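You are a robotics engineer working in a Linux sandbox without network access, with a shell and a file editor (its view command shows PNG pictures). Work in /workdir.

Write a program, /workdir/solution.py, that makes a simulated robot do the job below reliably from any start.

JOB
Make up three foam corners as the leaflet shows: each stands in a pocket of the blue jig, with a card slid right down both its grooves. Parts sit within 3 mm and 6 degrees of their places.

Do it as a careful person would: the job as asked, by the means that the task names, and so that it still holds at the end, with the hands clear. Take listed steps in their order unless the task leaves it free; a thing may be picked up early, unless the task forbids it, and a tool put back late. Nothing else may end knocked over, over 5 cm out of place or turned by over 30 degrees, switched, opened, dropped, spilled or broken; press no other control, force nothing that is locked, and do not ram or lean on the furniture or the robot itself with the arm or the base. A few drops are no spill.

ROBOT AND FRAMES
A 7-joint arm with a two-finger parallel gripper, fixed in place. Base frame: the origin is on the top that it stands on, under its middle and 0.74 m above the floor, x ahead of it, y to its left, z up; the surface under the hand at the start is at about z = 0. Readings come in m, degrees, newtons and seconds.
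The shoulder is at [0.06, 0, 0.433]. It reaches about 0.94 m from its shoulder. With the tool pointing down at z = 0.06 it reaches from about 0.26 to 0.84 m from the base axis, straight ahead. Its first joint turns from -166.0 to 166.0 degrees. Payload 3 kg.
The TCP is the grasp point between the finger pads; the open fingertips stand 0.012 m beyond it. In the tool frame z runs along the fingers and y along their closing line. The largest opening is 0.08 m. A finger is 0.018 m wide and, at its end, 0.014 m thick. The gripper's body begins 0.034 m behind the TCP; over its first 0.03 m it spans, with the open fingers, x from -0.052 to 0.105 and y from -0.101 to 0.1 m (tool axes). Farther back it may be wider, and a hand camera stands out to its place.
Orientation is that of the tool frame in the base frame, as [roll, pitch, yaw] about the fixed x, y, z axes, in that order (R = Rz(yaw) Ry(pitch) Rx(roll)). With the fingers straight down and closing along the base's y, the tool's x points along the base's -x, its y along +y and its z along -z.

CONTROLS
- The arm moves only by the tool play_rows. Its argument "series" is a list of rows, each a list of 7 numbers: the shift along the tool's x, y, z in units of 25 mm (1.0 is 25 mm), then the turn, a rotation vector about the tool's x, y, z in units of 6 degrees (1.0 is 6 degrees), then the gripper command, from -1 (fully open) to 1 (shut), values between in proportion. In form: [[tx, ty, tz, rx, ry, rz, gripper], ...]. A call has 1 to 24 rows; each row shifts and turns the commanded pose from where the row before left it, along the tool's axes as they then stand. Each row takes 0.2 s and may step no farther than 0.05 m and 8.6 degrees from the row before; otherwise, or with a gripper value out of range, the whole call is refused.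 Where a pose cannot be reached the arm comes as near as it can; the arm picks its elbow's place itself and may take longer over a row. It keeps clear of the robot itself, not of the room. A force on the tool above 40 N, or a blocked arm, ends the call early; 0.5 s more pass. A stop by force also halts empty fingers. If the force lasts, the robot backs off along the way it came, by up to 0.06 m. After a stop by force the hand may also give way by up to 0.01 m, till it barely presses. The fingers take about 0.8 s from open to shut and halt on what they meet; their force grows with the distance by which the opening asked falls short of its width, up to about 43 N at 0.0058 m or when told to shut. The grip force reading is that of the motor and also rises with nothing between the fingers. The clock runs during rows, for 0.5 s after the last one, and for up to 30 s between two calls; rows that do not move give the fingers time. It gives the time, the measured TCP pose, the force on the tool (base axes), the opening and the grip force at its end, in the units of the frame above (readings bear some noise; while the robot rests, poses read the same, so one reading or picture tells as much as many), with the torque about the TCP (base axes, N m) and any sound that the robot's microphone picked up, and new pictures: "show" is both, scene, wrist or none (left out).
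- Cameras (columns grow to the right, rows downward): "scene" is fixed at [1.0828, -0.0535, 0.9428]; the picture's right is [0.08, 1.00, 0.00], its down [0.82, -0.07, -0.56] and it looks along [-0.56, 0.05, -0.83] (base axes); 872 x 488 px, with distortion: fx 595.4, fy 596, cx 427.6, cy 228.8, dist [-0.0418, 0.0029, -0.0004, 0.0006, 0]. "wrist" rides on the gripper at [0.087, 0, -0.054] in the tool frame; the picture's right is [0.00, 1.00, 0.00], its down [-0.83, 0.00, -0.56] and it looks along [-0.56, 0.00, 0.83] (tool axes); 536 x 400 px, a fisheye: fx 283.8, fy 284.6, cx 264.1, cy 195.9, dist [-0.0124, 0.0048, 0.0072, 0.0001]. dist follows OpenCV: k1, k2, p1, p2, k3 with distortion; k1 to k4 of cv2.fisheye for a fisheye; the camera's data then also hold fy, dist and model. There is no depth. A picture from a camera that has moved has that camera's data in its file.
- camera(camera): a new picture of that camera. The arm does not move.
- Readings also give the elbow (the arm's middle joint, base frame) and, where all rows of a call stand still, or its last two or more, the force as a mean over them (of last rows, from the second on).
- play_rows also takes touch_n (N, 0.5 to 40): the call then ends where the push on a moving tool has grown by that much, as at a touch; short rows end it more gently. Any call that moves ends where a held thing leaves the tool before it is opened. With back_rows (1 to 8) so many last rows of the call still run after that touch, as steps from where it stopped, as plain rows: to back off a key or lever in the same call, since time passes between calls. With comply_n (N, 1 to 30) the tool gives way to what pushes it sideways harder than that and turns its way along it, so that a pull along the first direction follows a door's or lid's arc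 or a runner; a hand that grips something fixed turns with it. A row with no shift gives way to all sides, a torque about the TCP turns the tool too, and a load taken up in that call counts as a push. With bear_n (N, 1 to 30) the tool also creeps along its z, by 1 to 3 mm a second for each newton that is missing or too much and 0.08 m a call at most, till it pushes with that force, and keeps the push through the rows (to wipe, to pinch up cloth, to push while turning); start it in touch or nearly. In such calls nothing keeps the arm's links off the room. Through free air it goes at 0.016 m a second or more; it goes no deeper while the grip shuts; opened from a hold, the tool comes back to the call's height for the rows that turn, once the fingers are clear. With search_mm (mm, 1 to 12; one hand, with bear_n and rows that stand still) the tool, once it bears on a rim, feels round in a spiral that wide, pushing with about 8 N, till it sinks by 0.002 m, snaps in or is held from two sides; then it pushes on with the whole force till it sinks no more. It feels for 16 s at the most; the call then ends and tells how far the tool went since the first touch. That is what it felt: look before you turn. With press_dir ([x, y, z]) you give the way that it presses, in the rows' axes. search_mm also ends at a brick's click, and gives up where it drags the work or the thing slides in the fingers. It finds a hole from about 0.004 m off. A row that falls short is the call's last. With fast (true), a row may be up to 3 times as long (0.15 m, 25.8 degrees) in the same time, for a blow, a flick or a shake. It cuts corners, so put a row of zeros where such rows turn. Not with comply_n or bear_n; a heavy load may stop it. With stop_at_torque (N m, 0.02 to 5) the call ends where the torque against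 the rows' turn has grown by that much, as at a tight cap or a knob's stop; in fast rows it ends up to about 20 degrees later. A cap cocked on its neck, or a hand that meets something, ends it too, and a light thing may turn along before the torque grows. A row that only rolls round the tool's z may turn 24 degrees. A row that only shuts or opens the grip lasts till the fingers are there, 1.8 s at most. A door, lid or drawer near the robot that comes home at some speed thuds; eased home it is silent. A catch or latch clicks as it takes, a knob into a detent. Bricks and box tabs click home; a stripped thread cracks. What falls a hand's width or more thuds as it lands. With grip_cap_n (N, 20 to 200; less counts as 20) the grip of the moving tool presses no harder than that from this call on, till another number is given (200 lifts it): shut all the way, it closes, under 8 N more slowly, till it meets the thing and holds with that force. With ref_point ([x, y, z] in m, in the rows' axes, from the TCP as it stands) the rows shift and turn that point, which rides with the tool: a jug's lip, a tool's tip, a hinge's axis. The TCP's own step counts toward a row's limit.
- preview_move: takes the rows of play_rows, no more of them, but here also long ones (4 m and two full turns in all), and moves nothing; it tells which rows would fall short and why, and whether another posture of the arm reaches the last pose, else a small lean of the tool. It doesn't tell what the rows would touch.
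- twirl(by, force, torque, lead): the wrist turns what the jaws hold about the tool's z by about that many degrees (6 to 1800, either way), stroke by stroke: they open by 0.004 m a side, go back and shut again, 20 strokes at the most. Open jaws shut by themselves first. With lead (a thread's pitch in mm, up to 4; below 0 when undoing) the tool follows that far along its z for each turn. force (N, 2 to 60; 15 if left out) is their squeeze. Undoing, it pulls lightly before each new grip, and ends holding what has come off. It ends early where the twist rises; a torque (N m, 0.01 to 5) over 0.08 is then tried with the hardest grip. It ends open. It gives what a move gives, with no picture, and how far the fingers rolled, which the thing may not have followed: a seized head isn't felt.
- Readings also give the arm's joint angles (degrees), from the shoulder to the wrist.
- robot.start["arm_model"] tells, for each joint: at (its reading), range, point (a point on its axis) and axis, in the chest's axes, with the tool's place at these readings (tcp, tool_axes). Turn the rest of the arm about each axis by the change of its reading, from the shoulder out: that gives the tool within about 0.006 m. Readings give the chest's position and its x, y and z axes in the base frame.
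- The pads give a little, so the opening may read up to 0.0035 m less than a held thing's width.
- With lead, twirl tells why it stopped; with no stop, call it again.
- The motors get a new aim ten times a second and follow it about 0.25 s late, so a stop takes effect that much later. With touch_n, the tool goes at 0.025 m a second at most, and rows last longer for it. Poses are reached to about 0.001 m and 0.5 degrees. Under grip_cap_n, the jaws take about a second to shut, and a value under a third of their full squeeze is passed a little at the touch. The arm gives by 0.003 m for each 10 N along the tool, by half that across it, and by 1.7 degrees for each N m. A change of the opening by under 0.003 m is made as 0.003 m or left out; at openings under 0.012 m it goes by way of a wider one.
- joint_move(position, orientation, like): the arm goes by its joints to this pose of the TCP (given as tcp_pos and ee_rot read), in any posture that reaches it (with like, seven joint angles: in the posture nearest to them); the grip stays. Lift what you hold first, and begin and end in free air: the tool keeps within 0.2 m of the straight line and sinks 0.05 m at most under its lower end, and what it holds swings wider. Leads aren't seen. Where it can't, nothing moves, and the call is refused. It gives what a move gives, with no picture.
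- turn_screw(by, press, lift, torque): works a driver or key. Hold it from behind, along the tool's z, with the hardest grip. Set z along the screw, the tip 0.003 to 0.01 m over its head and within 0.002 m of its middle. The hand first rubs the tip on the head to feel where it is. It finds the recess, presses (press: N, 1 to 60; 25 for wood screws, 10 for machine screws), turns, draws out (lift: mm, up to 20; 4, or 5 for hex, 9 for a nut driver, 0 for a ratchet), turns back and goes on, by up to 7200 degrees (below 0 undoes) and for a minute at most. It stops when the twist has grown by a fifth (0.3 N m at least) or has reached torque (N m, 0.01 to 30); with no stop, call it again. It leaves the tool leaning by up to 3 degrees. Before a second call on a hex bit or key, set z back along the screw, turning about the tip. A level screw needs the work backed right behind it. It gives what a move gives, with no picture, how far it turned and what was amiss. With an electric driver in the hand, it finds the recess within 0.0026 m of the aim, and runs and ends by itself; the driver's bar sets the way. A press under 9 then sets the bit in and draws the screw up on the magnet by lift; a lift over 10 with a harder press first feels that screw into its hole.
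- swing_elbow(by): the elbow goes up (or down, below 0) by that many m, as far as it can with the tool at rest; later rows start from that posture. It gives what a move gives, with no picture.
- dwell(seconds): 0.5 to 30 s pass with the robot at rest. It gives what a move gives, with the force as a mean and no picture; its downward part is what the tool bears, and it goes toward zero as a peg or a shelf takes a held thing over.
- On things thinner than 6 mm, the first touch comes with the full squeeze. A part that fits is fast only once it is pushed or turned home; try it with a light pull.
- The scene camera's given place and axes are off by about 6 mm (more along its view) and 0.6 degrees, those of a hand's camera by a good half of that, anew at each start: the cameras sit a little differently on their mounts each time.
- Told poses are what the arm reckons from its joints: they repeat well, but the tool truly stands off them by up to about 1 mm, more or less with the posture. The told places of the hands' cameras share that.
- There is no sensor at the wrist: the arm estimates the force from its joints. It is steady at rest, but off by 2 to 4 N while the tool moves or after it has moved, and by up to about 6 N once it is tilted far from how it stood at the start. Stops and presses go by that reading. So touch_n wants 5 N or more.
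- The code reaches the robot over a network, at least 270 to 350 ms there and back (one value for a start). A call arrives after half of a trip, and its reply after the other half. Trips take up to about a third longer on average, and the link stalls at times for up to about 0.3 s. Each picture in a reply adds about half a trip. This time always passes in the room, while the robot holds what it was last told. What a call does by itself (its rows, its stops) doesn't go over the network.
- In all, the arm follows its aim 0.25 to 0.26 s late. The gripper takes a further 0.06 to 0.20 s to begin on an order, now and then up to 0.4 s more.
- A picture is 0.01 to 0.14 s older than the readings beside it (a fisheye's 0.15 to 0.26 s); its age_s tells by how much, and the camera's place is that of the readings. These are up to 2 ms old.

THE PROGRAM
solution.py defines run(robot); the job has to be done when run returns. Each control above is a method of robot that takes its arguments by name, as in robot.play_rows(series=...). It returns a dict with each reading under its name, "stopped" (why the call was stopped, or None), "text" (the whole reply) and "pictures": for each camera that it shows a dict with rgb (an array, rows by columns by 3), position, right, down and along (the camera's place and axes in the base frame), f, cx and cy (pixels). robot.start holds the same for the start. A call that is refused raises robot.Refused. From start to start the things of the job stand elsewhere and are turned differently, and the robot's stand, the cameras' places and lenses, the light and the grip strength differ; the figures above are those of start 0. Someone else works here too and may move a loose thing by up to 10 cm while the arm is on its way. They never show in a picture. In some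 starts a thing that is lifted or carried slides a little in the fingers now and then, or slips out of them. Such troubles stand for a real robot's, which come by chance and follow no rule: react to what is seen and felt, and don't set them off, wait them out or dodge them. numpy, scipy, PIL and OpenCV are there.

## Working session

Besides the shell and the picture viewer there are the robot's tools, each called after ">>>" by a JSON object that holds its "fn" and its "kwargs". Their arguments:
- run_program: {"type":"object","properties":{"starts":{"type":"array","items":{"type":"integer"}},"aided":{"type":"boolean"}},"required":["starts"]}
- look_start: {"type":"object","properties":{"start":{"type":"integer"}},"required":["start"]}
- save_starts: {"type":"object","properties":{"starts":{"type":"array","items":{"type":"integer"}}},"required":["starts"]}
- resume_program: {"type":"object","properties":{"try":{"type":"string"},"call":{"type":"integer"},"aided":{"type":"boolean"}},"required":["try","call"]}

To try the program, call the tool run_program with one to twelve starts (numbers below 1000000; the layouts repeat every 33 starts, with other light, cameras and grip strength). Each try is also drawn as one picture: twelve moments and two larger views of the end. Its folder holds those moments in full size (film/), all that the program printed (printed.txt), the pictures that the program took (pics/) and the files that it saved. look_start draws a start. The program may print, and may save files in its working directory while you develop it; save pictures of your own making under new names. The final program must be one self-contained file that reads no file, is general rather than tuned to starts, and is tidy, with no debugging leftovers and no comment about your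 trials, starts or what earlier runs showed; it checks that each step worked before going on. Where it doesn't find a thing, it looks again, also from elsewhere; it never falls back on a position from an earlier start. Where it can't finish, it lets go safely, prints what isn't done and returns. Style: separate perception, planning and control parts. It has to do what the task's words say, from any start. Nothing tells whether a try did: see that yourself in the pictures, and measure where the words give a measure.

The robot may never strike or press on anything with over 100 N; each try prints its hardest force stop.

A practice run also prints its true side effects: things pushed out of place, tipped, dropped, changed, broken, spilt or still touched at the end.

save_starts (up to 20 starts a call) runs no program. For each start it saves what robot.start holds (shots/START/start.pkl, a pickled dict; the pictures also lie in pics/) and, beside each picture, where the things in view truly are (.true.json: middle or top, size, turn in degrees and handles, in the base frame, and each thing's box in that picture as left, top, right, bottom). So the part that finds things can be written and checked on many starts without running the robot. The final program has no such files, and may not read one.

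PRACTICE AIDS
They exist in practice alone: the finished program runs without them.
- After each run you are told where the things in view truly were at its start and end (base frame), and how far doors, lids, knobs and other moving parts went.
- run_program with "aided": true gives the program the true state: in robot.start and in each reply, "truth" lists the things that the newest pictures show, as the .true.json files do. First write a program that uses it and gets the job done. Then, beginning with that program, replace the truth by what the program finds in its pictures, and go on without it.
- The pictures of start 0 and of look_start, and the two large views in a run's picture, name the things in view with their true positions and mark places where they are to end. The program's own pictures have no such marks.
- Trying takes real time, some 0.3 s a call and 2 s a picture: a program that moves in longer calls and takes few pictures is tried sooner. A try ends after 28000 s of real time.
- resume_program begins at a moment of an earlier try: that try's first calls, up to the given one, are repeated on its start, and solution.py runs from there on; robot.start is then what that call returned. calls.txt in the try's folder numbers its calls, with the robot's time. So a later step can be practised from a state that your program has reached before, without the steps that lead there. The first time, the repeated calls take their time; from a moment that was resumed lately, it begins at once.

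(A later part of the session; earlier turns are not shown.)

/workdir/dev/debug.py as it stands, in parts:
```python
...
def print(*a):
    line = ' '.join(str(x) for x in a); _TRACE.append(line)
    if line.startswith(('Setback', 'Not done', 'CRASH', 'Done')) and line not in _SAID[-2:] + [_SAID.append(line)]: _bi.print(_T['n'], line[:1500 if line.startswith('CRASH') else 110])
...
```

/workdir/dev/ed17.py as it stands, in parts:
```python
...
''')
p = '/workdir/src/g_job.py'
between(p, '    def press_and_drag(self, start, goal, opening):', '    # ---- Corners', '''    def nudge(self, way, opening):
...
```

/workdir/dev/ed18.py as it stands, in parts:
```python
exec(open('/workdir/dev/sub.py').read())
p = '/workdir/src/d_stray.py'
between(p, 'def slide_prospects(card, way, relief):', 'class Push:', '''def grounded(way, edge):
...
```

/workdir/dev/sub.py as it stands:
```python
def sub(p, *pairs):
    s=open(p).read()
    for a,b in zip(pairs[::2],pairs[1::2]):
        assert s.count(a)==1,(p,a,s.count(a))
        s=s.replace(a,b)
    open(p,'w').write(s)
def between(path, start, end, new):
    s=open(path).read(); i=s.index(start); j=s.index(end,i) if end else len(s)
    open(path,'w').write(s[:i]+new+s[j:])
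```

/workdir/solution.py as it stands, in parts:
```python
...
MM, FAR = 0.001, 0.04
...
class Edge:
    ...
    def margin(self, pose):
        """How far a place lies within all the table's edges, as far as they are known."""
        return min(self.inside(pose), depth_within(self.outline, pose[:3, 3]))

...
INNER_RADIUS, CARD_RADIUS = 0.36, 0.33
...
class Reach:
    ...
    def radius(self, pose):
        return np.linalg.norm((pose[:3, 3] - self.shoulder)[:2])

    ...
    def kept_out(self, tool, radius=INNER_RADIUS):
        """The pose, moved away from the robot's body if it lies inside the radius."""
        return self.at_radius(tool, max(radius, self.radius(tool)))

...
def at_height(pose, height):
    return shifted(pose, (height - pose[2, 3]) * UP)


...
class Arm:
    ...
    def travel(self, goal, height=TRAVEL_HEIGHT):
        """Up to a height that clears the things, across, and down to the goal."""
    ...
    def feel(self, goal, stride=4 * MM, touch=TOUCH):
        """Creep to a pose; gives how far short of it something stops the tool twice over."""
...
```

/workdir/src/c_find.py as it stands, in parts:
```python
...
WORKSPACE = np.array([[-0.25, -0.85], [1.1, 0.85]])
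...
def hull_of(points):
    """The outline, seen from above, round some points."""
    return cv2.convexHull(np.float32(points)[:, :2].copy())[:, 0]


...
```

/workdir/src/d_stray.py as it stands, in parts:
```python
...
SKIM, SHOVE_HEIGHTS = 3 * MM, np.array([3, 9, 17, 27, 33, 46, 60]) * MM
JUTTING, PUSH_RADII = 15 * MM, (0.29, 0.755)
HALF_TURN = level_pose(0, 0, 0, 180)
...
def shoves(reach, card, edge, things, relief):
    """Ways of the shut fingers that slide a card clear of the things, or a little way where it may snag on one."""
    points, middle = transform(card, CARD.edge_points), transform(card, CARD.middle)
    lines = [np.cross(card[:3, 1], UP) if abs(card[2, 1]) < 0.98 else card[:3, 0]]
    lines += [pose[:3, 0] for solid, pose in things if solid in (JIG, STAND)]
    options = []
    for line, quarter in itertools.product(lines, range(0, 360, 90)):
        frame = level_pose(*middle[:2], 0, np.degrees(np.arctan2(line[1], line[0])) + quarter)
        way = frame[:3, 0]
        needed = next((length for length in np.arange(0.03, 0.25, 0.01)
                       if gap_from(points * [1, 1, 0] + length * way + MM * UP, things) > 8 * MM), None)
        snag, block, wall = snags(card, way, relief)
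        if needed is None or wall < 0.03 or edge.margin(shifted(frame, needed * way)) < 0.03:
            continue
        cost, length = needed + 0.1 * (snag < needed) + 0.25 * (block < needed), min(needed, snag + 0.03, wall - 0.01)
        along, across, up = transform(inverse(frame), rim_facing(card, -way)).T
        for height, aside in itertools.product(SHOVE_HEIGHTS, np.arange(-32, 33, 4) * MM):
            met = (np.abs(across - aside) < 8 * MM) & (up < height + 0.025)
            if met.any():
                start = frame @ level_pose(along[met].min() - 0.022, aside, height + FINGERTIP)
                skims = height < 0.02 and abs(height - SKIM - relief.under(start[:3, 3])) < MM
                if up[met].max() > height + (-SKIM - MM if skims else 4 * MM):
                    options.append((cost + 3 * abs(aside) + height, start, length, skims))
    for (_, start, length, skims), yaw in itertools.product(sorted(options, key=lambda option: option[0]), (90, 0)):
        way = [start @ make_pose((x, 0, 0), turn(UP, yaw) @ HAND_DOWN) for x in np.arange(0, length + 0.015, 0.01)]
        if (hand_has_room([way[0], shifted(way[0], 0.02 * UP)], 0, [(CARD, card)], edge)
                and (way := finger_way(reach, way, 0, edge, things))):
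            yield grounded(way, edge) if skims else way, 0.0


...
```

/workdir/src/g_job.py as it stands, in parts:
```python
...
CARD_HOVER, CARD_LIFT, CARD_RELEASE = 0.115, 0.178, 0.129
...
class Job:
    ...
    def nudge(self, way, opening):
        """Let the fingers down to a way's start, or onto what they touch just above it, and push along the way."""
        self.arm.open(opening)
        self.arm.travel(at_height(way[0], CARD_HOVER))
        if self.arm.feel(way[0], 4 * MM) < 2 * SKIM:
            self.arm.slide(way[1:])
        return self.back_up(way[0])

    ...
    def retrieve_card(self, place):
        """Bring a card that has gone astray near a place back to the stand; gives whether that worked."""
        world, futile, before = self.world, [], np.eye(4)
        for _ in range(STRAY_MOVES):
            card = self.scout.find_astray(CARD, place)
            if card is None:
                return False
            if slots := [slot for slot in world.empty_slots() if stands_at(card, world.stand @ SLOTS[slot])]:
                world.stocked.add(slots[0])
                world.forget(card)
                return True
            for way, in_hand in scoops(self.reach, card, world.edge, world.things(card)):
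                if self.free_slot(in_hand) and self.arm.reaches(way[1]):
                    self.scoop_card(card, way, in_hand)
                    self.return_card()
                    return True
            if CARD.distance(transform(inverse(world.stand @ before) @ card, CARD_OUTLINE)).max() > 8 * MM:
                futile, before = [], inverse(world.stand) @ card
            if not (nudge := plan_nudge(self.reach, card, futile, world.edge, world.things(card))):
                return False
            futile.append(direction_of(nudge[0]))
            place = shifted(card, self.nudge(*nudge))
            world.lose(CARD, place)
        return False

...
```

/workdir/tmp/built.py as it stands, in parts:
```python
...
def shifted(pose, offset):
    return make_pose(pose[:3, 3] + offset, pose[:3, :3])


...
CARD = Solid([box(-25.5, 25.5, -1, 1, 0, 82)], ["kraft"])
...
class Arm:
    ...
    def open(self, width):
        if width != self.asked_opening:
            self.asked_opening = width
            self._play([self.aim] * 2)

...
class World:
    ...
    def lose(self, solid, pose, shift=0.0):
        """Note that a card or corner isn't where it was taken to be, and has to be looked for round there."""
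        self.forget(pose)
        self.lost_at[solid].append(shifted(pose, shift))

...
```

View /workdir/tmp/a.png

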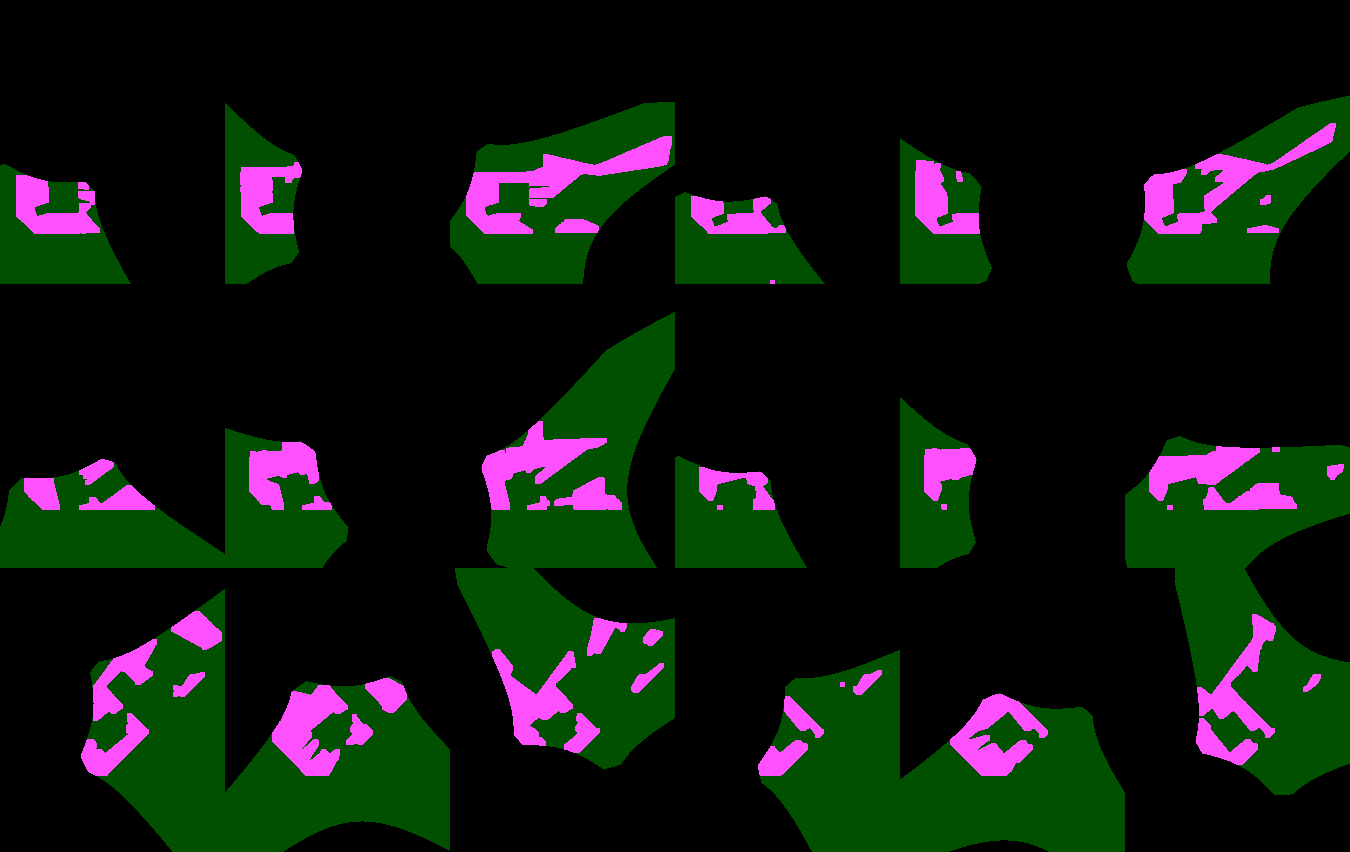

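```bash
cd /workdir; python3 - <<'EOF'
exec(open('/workdir/dev/sub.py').read())
between('/workdir/src/c_find.py', '''    count, patches, sizes, _ = cv2.connectedComponentsWithStats(green)''', 'def hull_of(points):', '''    _, patches, measures, _ = cv2.connectedComponentsWithStats(green)
    green[measures[patches, cv2.CC_STAT_AREA] < 120] = 0
    if not green.any():
        return np.zeros((0, 3))
    cv2.fillConvexPoly(green, cv2.convexHull(cv2.findNonZero(green)), 1)
    cells = cv2.findContours(green, cv2.RETR_EXTERNAL, cv2.CHAIN_APPROX_NONE)[0][0][:, 0]
    return np.c_[WORKSPACE[0] + cells * cell, np.zeros(len(cells))]


''')
EOF
python3 dev/tnudge.py "[(48,8),(48,14),(48,20),(48,26)]" | awk '{printf "%s | ", $0; if (NR%2==0) print ""}' | sed 's/  */ /g; s/(48, /(/g'
```

```text
(8, 18) [597. 122. 9.] n13 cards 5 ('z0', 0.0, 130, 0) 1.6s | (8, 24) [573. 158. 1.] n1 cards 5 ('z-3', 0.022, 29, 0) 0.1s | 
(8, 49) [411. 94. 26.] n3 cards 5 None 4.8s | (8, 55) [429. 108. 24.] n26 cards 5 None 4.0s | 
(8, 58) [459. 40. 6.] n7 cards 5 None 2.3s | (8, 61) [536. 154. 3.] n1 cards 5 ('z-3', 0.0, 60, 0) 0.2s | 
(8, 64) [535. 214. 3.] n4 cards 5 ('z-3', 0.022, 244, 0) 0.4s | (8, 105) [422. 174. 18.] n26 cards 5 ('z3', 0.0, 40, 0) 0.2s | 
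(8, 109) [343. 45. 17.] n26 cards 5 ('z3', 0.0, 40, 0) 0.3s | (8, 131) [353. 63. 16.] n25 cards 6 None 0.5s | 
(8, 158) [365. 83. 23.] n21 cards 6 ('z27', 0.0, 120, 0) 0.7s | (8, 162) [385. 143. 20.] n19 cards 5 ('z3', 0.0, 40, 0) 0.4s | 
(8, 166) [305. 295. 19.] n18 cards 5 ('z3', 0.0, 40, 0) 0.3s | (8, 220) [362. 234. 24.] n22 cards 5 ('z3', 0.0, 90, 0) 0.6s | 
(8, 223) [385. 210. 14.] n19 cards 5 ('z3', 0.0, 60, 0) 0.1s | (8, 226) [401. 201. 5.] n6 cards 5 ('z3', 0.0, 40, 0) 0.1s | 
(8, 229) [435. 243. 1.] n0 cards 5 ('z-3', 0.0, 40, 0) 0.1s | (8, 232) [471. 282. 1.] n2 cards 5 ('z-3', 0.022, 21, 0) 0.0s | 
(14, 19) [169. 461. 4.] n4 cards 5 ('z-3', 0.022, 64, 0) 2.2s | (14, 33) [ 29. 405. 15.] n19 cards 5 ('z3', 0.0, 60, 0) 0.5s | 
(14, 36) [ 2. 403. 4.] n3 cards 5 ('z-3', 0.0, 70, 0) 0.4s | (14, 42) [ 17. 466. 2.] n1 cards 5 ('z-3', 0.022, 44, 0) 0.1s | 
(14, 45) [ 33. 533. 1.] n2 cards 5 ('z-3', 0.022, 21, 0) 0.0s | (14, 79) [171. 416. 19.] n25 cards 5 ('z27', 0.0, 100, 0) 1.0s | 
(14, 85) [176. 437. 14.] n18 cards 5 ('z9', 0.0, 70, 0) 0.4s | (20, 18) [246. 310. 15.] n19 cards 5 None 2.1s | 
(20, 25) [240. 341. 22.] n37 cards 5 ('z33', 0.0, 40, 0) 0.7s | (20, 30) [133. 340. 24.] n2 cards 4 None 1.5s | 
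(20, 47) [139. 407. 25.] n2 cards 4 ('z3', 0.0, 90, 0) 0.2s | (20, 51) [ 61. 427. 25.] n2 cards 4 ('z3', 0.0, 90, 0) 0.8s | 
(20, 54) [ 15. 422. 6.] n6 cards 4 None 0.4s | (20, 59) [225. 393. 7.] n13 cards 4 ('z-3', 0.0, 108, 0) 0.0s | 
(20, 77) [228. 361. 6.] n13 cards 3 ('z-3', 0.022, 136, 0) 0.0s | (20, 80) [181. 398. 19.] n25 cards 3 ('z3', 0.0, 50, 0) 0.1s | 
(20, 83) [231. 334. 1.] n0 cards 3 ('z-3', 0.022, 164, 0) 0.0s | (20, 102) [240. 427. 1.] n1 cards 4 ('z-3', 0.022, 30, 17) 0.1s | 
(20, 105) [254. 465. 1.] n2 cards 4 ('z-3', 0.022, 33, 0) 0.1s | (20, 108) [295. 478. 1.] n3 cards 4 ('z-3', 0.0, 50, 0) 9.6s | 
(20, 129) [254. 487. 1.] n4 cards 4 ('z1', 0.022, 81, 24) 0.1s | (20, 135) [282. 460. 2.] n3 cards 4 ('z-3', 0.0, 50, 0) 0.3s | 
(20, 156) [264. 447. 1.] n3 cards 4 ('z-3', 0.022, 43, 24) 0.2s | (20, 242) [ 49. 324. 2.] n4 cards 5 None 0.0s | 
(20, 249) [ 55. 469. 1.] n1 cards 5 ('z-3', 0.022, 244, 0) 0.1s | (26, 18) [166. 466. 2.] n0 cards 5 ('z-3', 0.022, 44, 0) 2.1s | 
(26, 21) [127. 496. 1.] n1 cards 5 ('z-3', 0.022, 29, 0) 0.4s | (26, 33) [123. 518. 1.] n1 cards 5 ('z-3', 0.022, 73, 22) 0.0s | 
(26, 64) [268. 363. 25.] n19 cards 5 ('z33', 0.0, 50, 0) 3.7s | (26, 70) [265. 421. 9.] n19 cards 5 ('z11', 0.0, 40, 0) 0.3s | 
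(26, 91) [220. 396. 12.] n11 cards 4 ('z9', 0.0, 190, 0) 0.2s | (26, 97) [223. 510. 1.] n1 cards 4 ('z-3', 0.022, 116, 35) 0.0s | 
(26, 103) [199. 514. 2.] n4 cards 4 ('z-3', 0.022, 120, 36) 0.0s | (26, 109) [176. 517. 2.] n3 cards 4 ('z-3', 0.022, 148, 0) 0.0s | 
(26, 115) [152. 521. 2.] n2 cards 4 ('z-3', 0.022, 147, 44) 0.1s | (26, 139) [262. 485. 2.] n2 cards 5 ('z-3', 0.022, 60, 0) 0.3s | 
(26, 148) [250. 504. 2.] n3 cards 5 ('z-3', 0.022, 92, 0) 0.0s | (26, 163) [248. 526. 2.] n3 cards 5 ('z1', 0.022, 48, 0) 0.1s | 
```

View /workdir/tmp/n0.png

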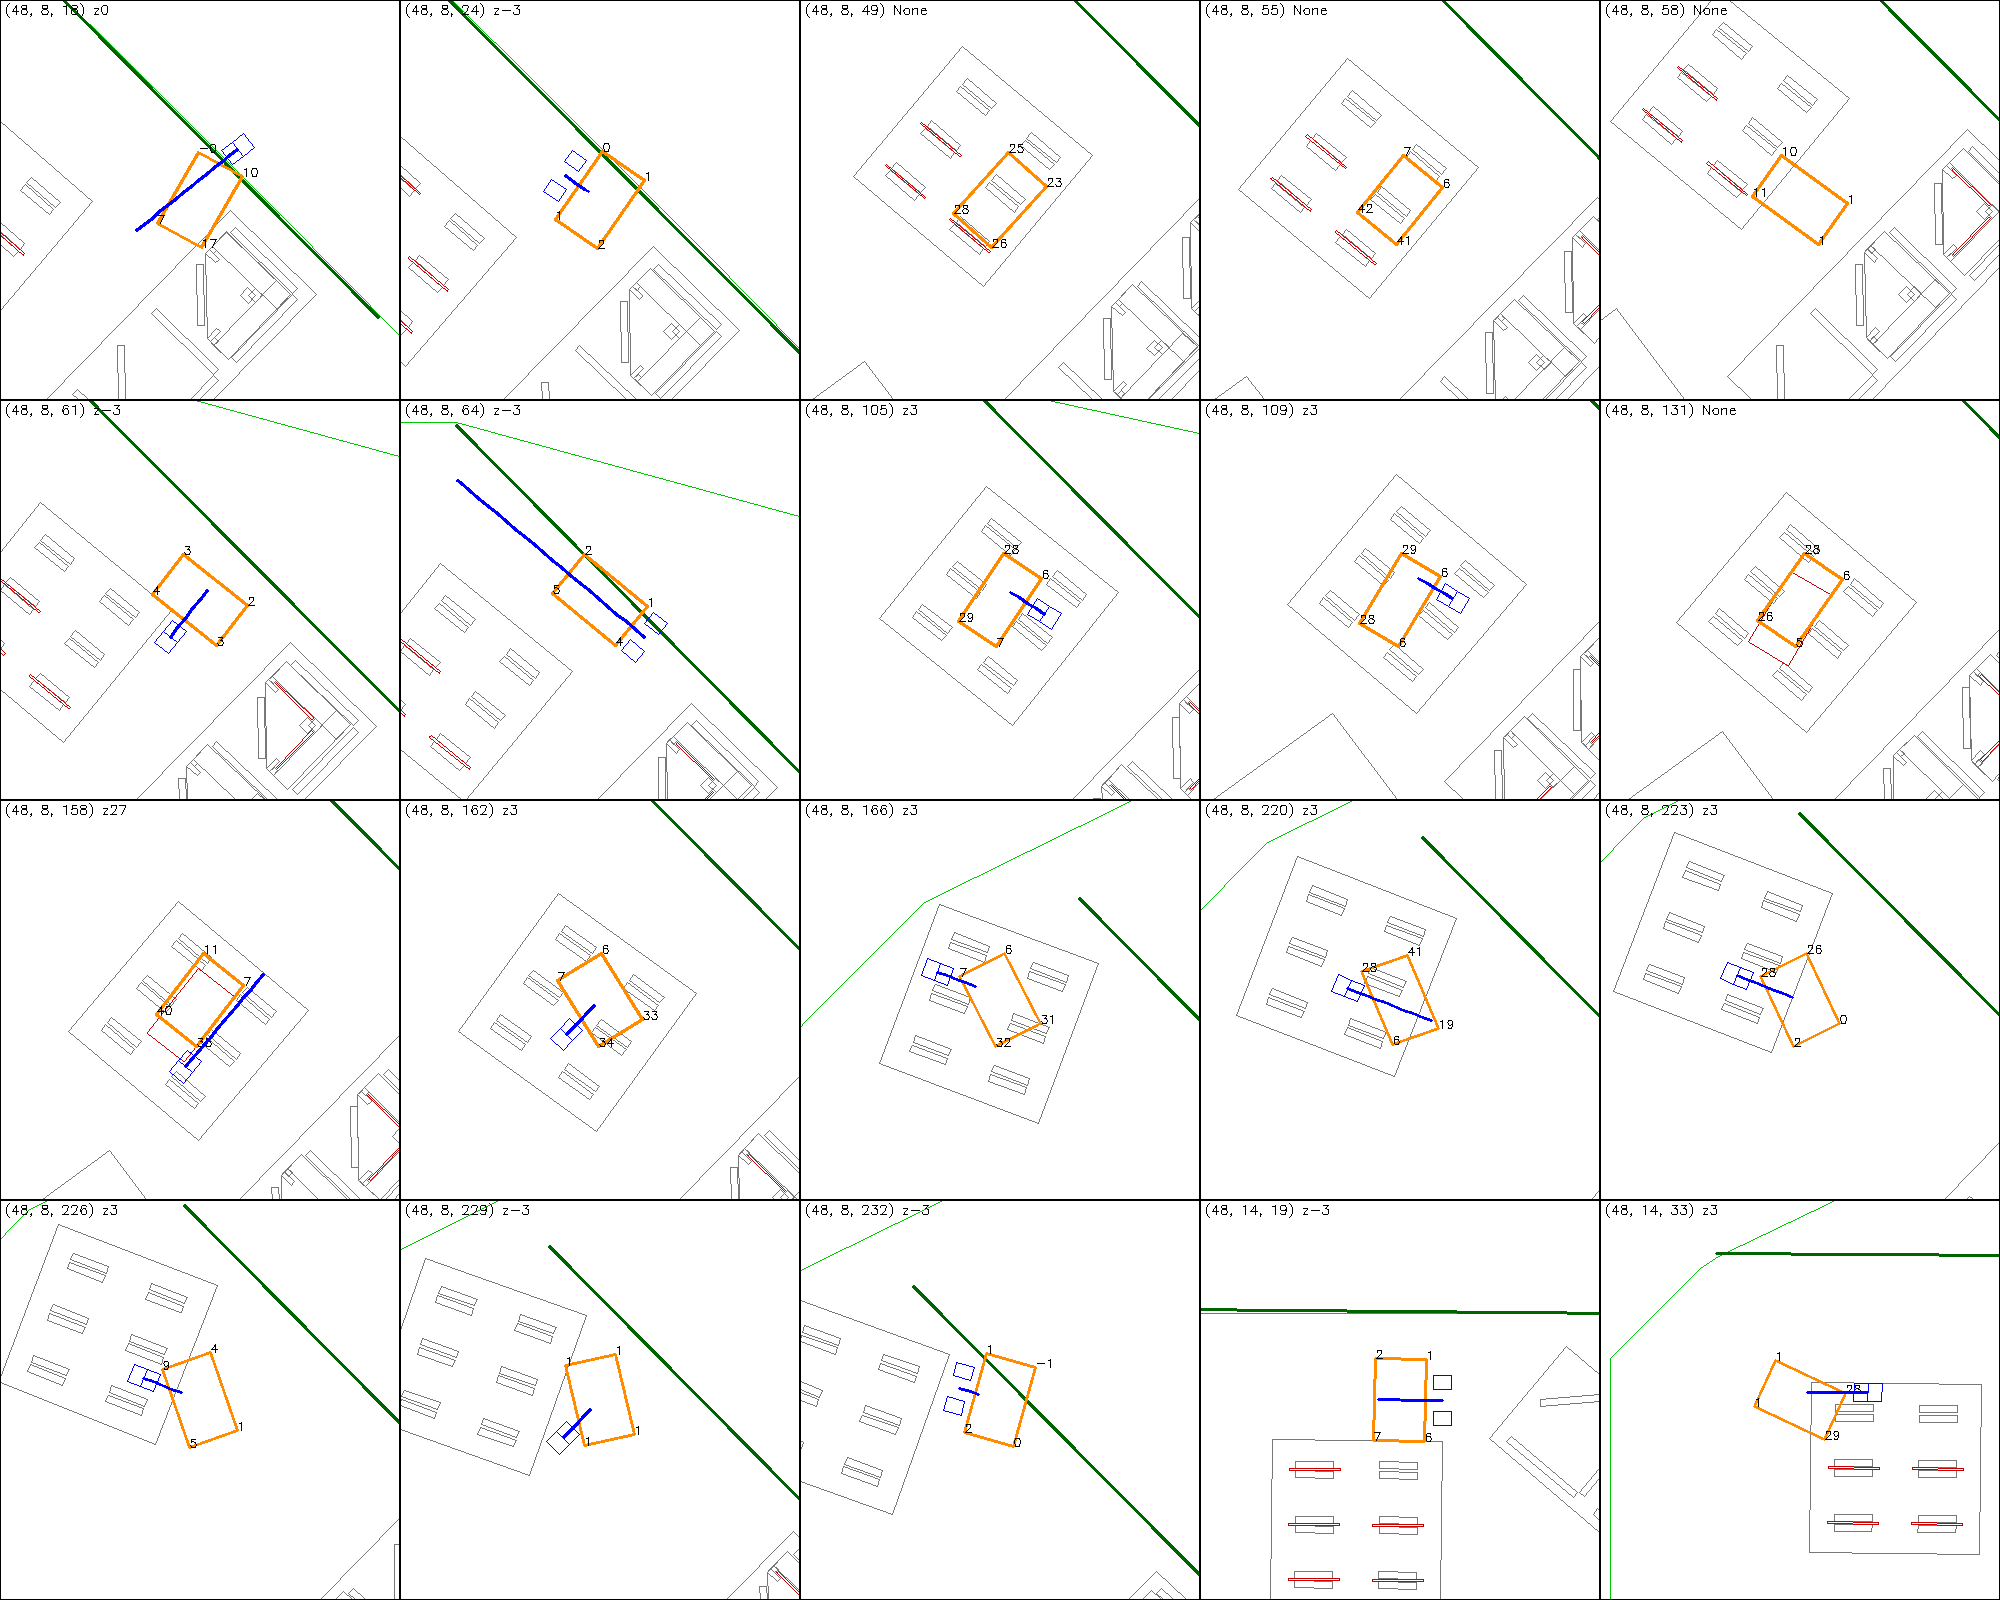

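```bash
cd /workdir; python3 - <<'EOF'
exec(open('/workdir/dev/sub.py').read())
sub('/workdir/src/g_job.py', '''            place = shifted(card, self.nudge(*nudge))
            world.lose(CARD, place)
''', '''            world.lose(CARD, card, self.nudge(*nudge))
            place = world.lost_at[CARD][-1]
''')
EOF
python3 -c "
import cv2
a=cv2.imread('/workdir/tmp/n2.png'); cv2.imwrite('/workdir/tmp/a.png', a[:800])"; grep -h "pinch<take<pinch_card" runs/03[5-9]_*/trace.txt runs/04*/trace.txt | python3 -c "
import sys,re,numpy as np
r=[]
for l in sys.stdin:
    m=re.search(r'p\[\s*(\S+)\s+(\S+)\s+(\S+?)\s*\]',l); x,y=float(m[1]),float(m[2]); r.append((round(np.hypot(x-60,y)),re.search(r'q\[.*?\]',l)[0]))
print(sorted(r)[:8])"
```

```text
[(279, 'q[ 40  32 -32 163 -57 -19 -67]'), (282, 'q[113  28 -19 167 -36 -16 -50]'), (286, 'q[ 64  35 -37 159 -68 -22 -38]'), (310, 'q[ 29  28 -16 162 -41 -12 -81]'), (315, 'q[ 91  27 -14 161 -40 -10 -61]'), (315, 'q[ 92  28 -16 160 -44 -11 -56]'), (317, 'q[ 89  27  -7 163 -18 -10 -77]'), (318, 'q[ 74  29  -3 152 -89  -2 -17]')]
```

View /workdir/tmp/a.png

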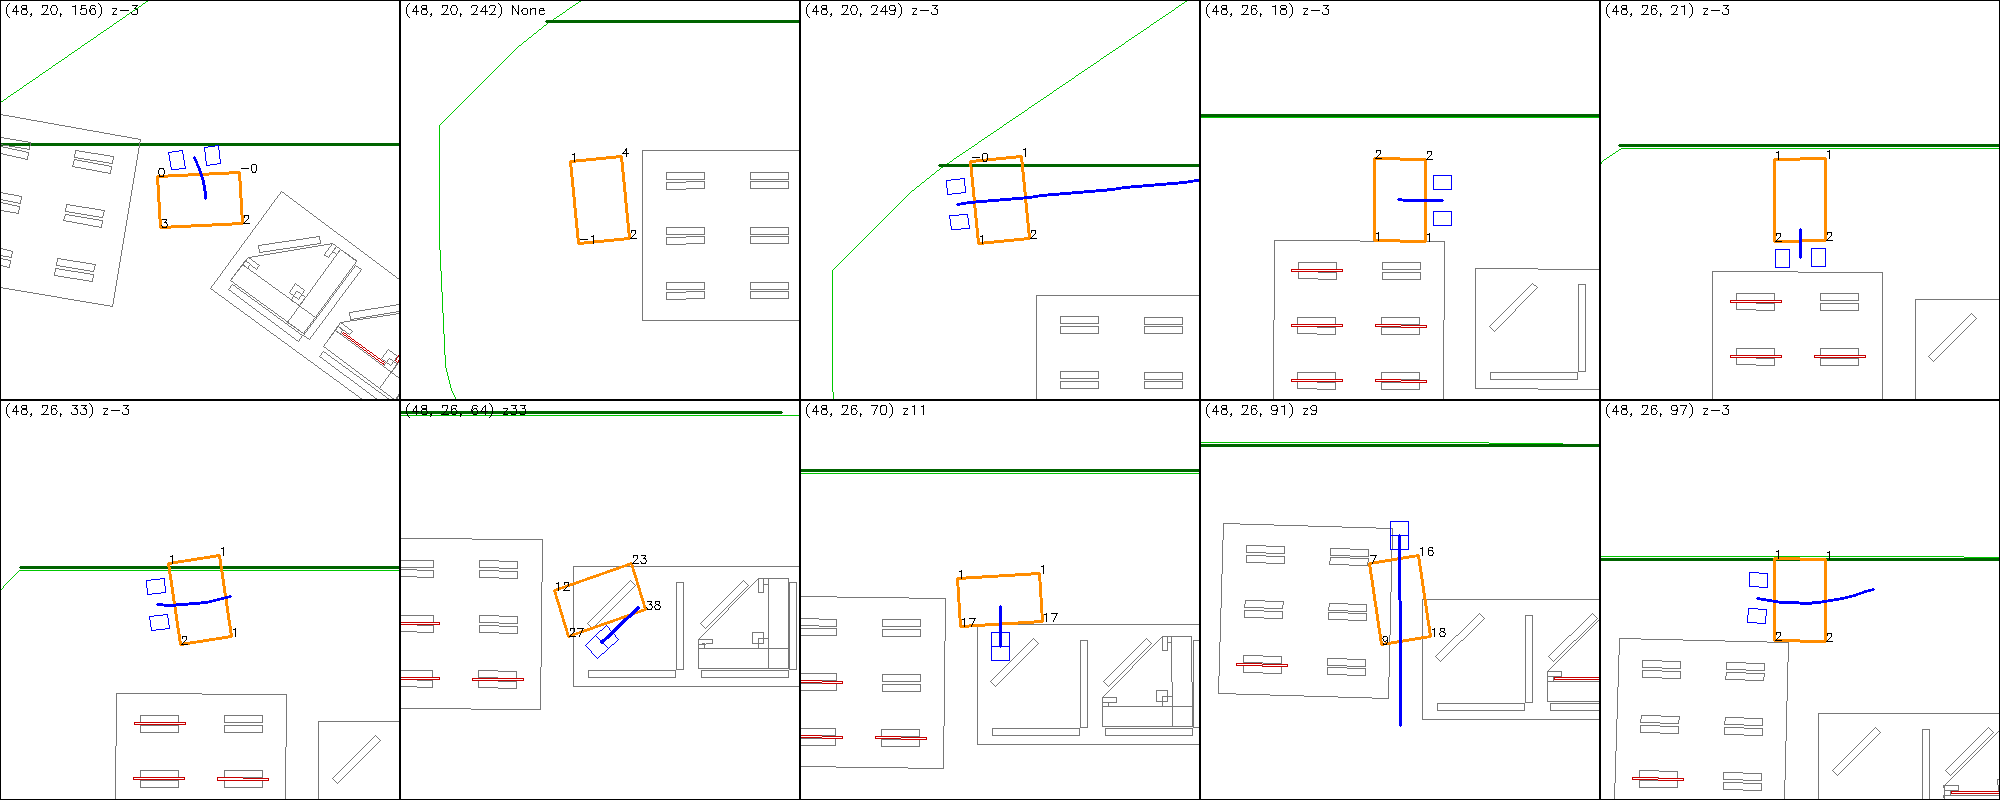

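```bash
cd /workdir; python3 - <<'EOF'
exec(open('/workdir/dev/sub.py').read())
sub('/workdir/src/d_stray.py', '(0.29, 0.755)', '(0.262, 0.755)',
'''        if needed is None or wall < 0.03 or edge.margin(shifted(frame, needed * way)) < 0.03:
            continue
''', '''        if needed is None or wall < 0.03:
            continue
        goal = shifted(frame, needed * way)
        if edge.margin(goal) < 0.03 or reach.radius(goal) < min(reach.radius(frame), CARD_RADIUS):
            continue
''')
sub('/workdir/src/g_job.py', '''        self.arm.travel(at_height(way[0], CARD_HOVER))
        if self.arm.feel(way[0], 4 * MM)''', '''        self.arm.travel(self.reach.kept_out(at_height(way[0], CARD_HOVER), 0.29))
        if self.arm.feel(way[0], 4 * MM)''')
EOF
python3 dev/tnudge.py "[(48,20),(48,26)]" | grep -E "242|91\)|None"; (cat src/*.py dev/debug.py dev/inject.py; echo "_INJ = dict(kind='card', which=(1,3,5), rows=(3,22))") > solution.py
cat > dev/ev.sh <<'EOF'
#!/bin/bash
# ev.sh run : condensed events
for d in /workdir/runs/$(printf %03d $1)_start*; do echo "== ${d##*_}"; grep -v -E "restock|left the tool \(inj" $d/printed.txt | sed 's/Done //; s/  */ /g; s/\. / /g; s/\.\]/]/g; s/\[ /[/g' | cut -c1-90 | awk '/(card|foam) v/{printf "%s  ", $0; next}{print}'; done
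EOF
chmod +x dev/ev.sh
```

```text
(48, 20, 18) [246. 310.  15.] n19 cards 5 None 1.4s
(48, 20, 30) [133. 340.  24.] n2 cards 4 None 1.5s
(48, 20, 54) [ 15. 422.   6.] n6 cards 4 None 0.4s
(48, 20, 80) [181. 398.  19.] n25 cards 3 None 0.1s
(48, 20, 242) [ 49. 324.   2.] n4 cards 5 ('z-3', 0.022, 25, 0) 0.0s
(48, 26, 91) [220. 396.  12.] n11 cards 4 ('z11', 0.0, 40, 0) 0.2s
```

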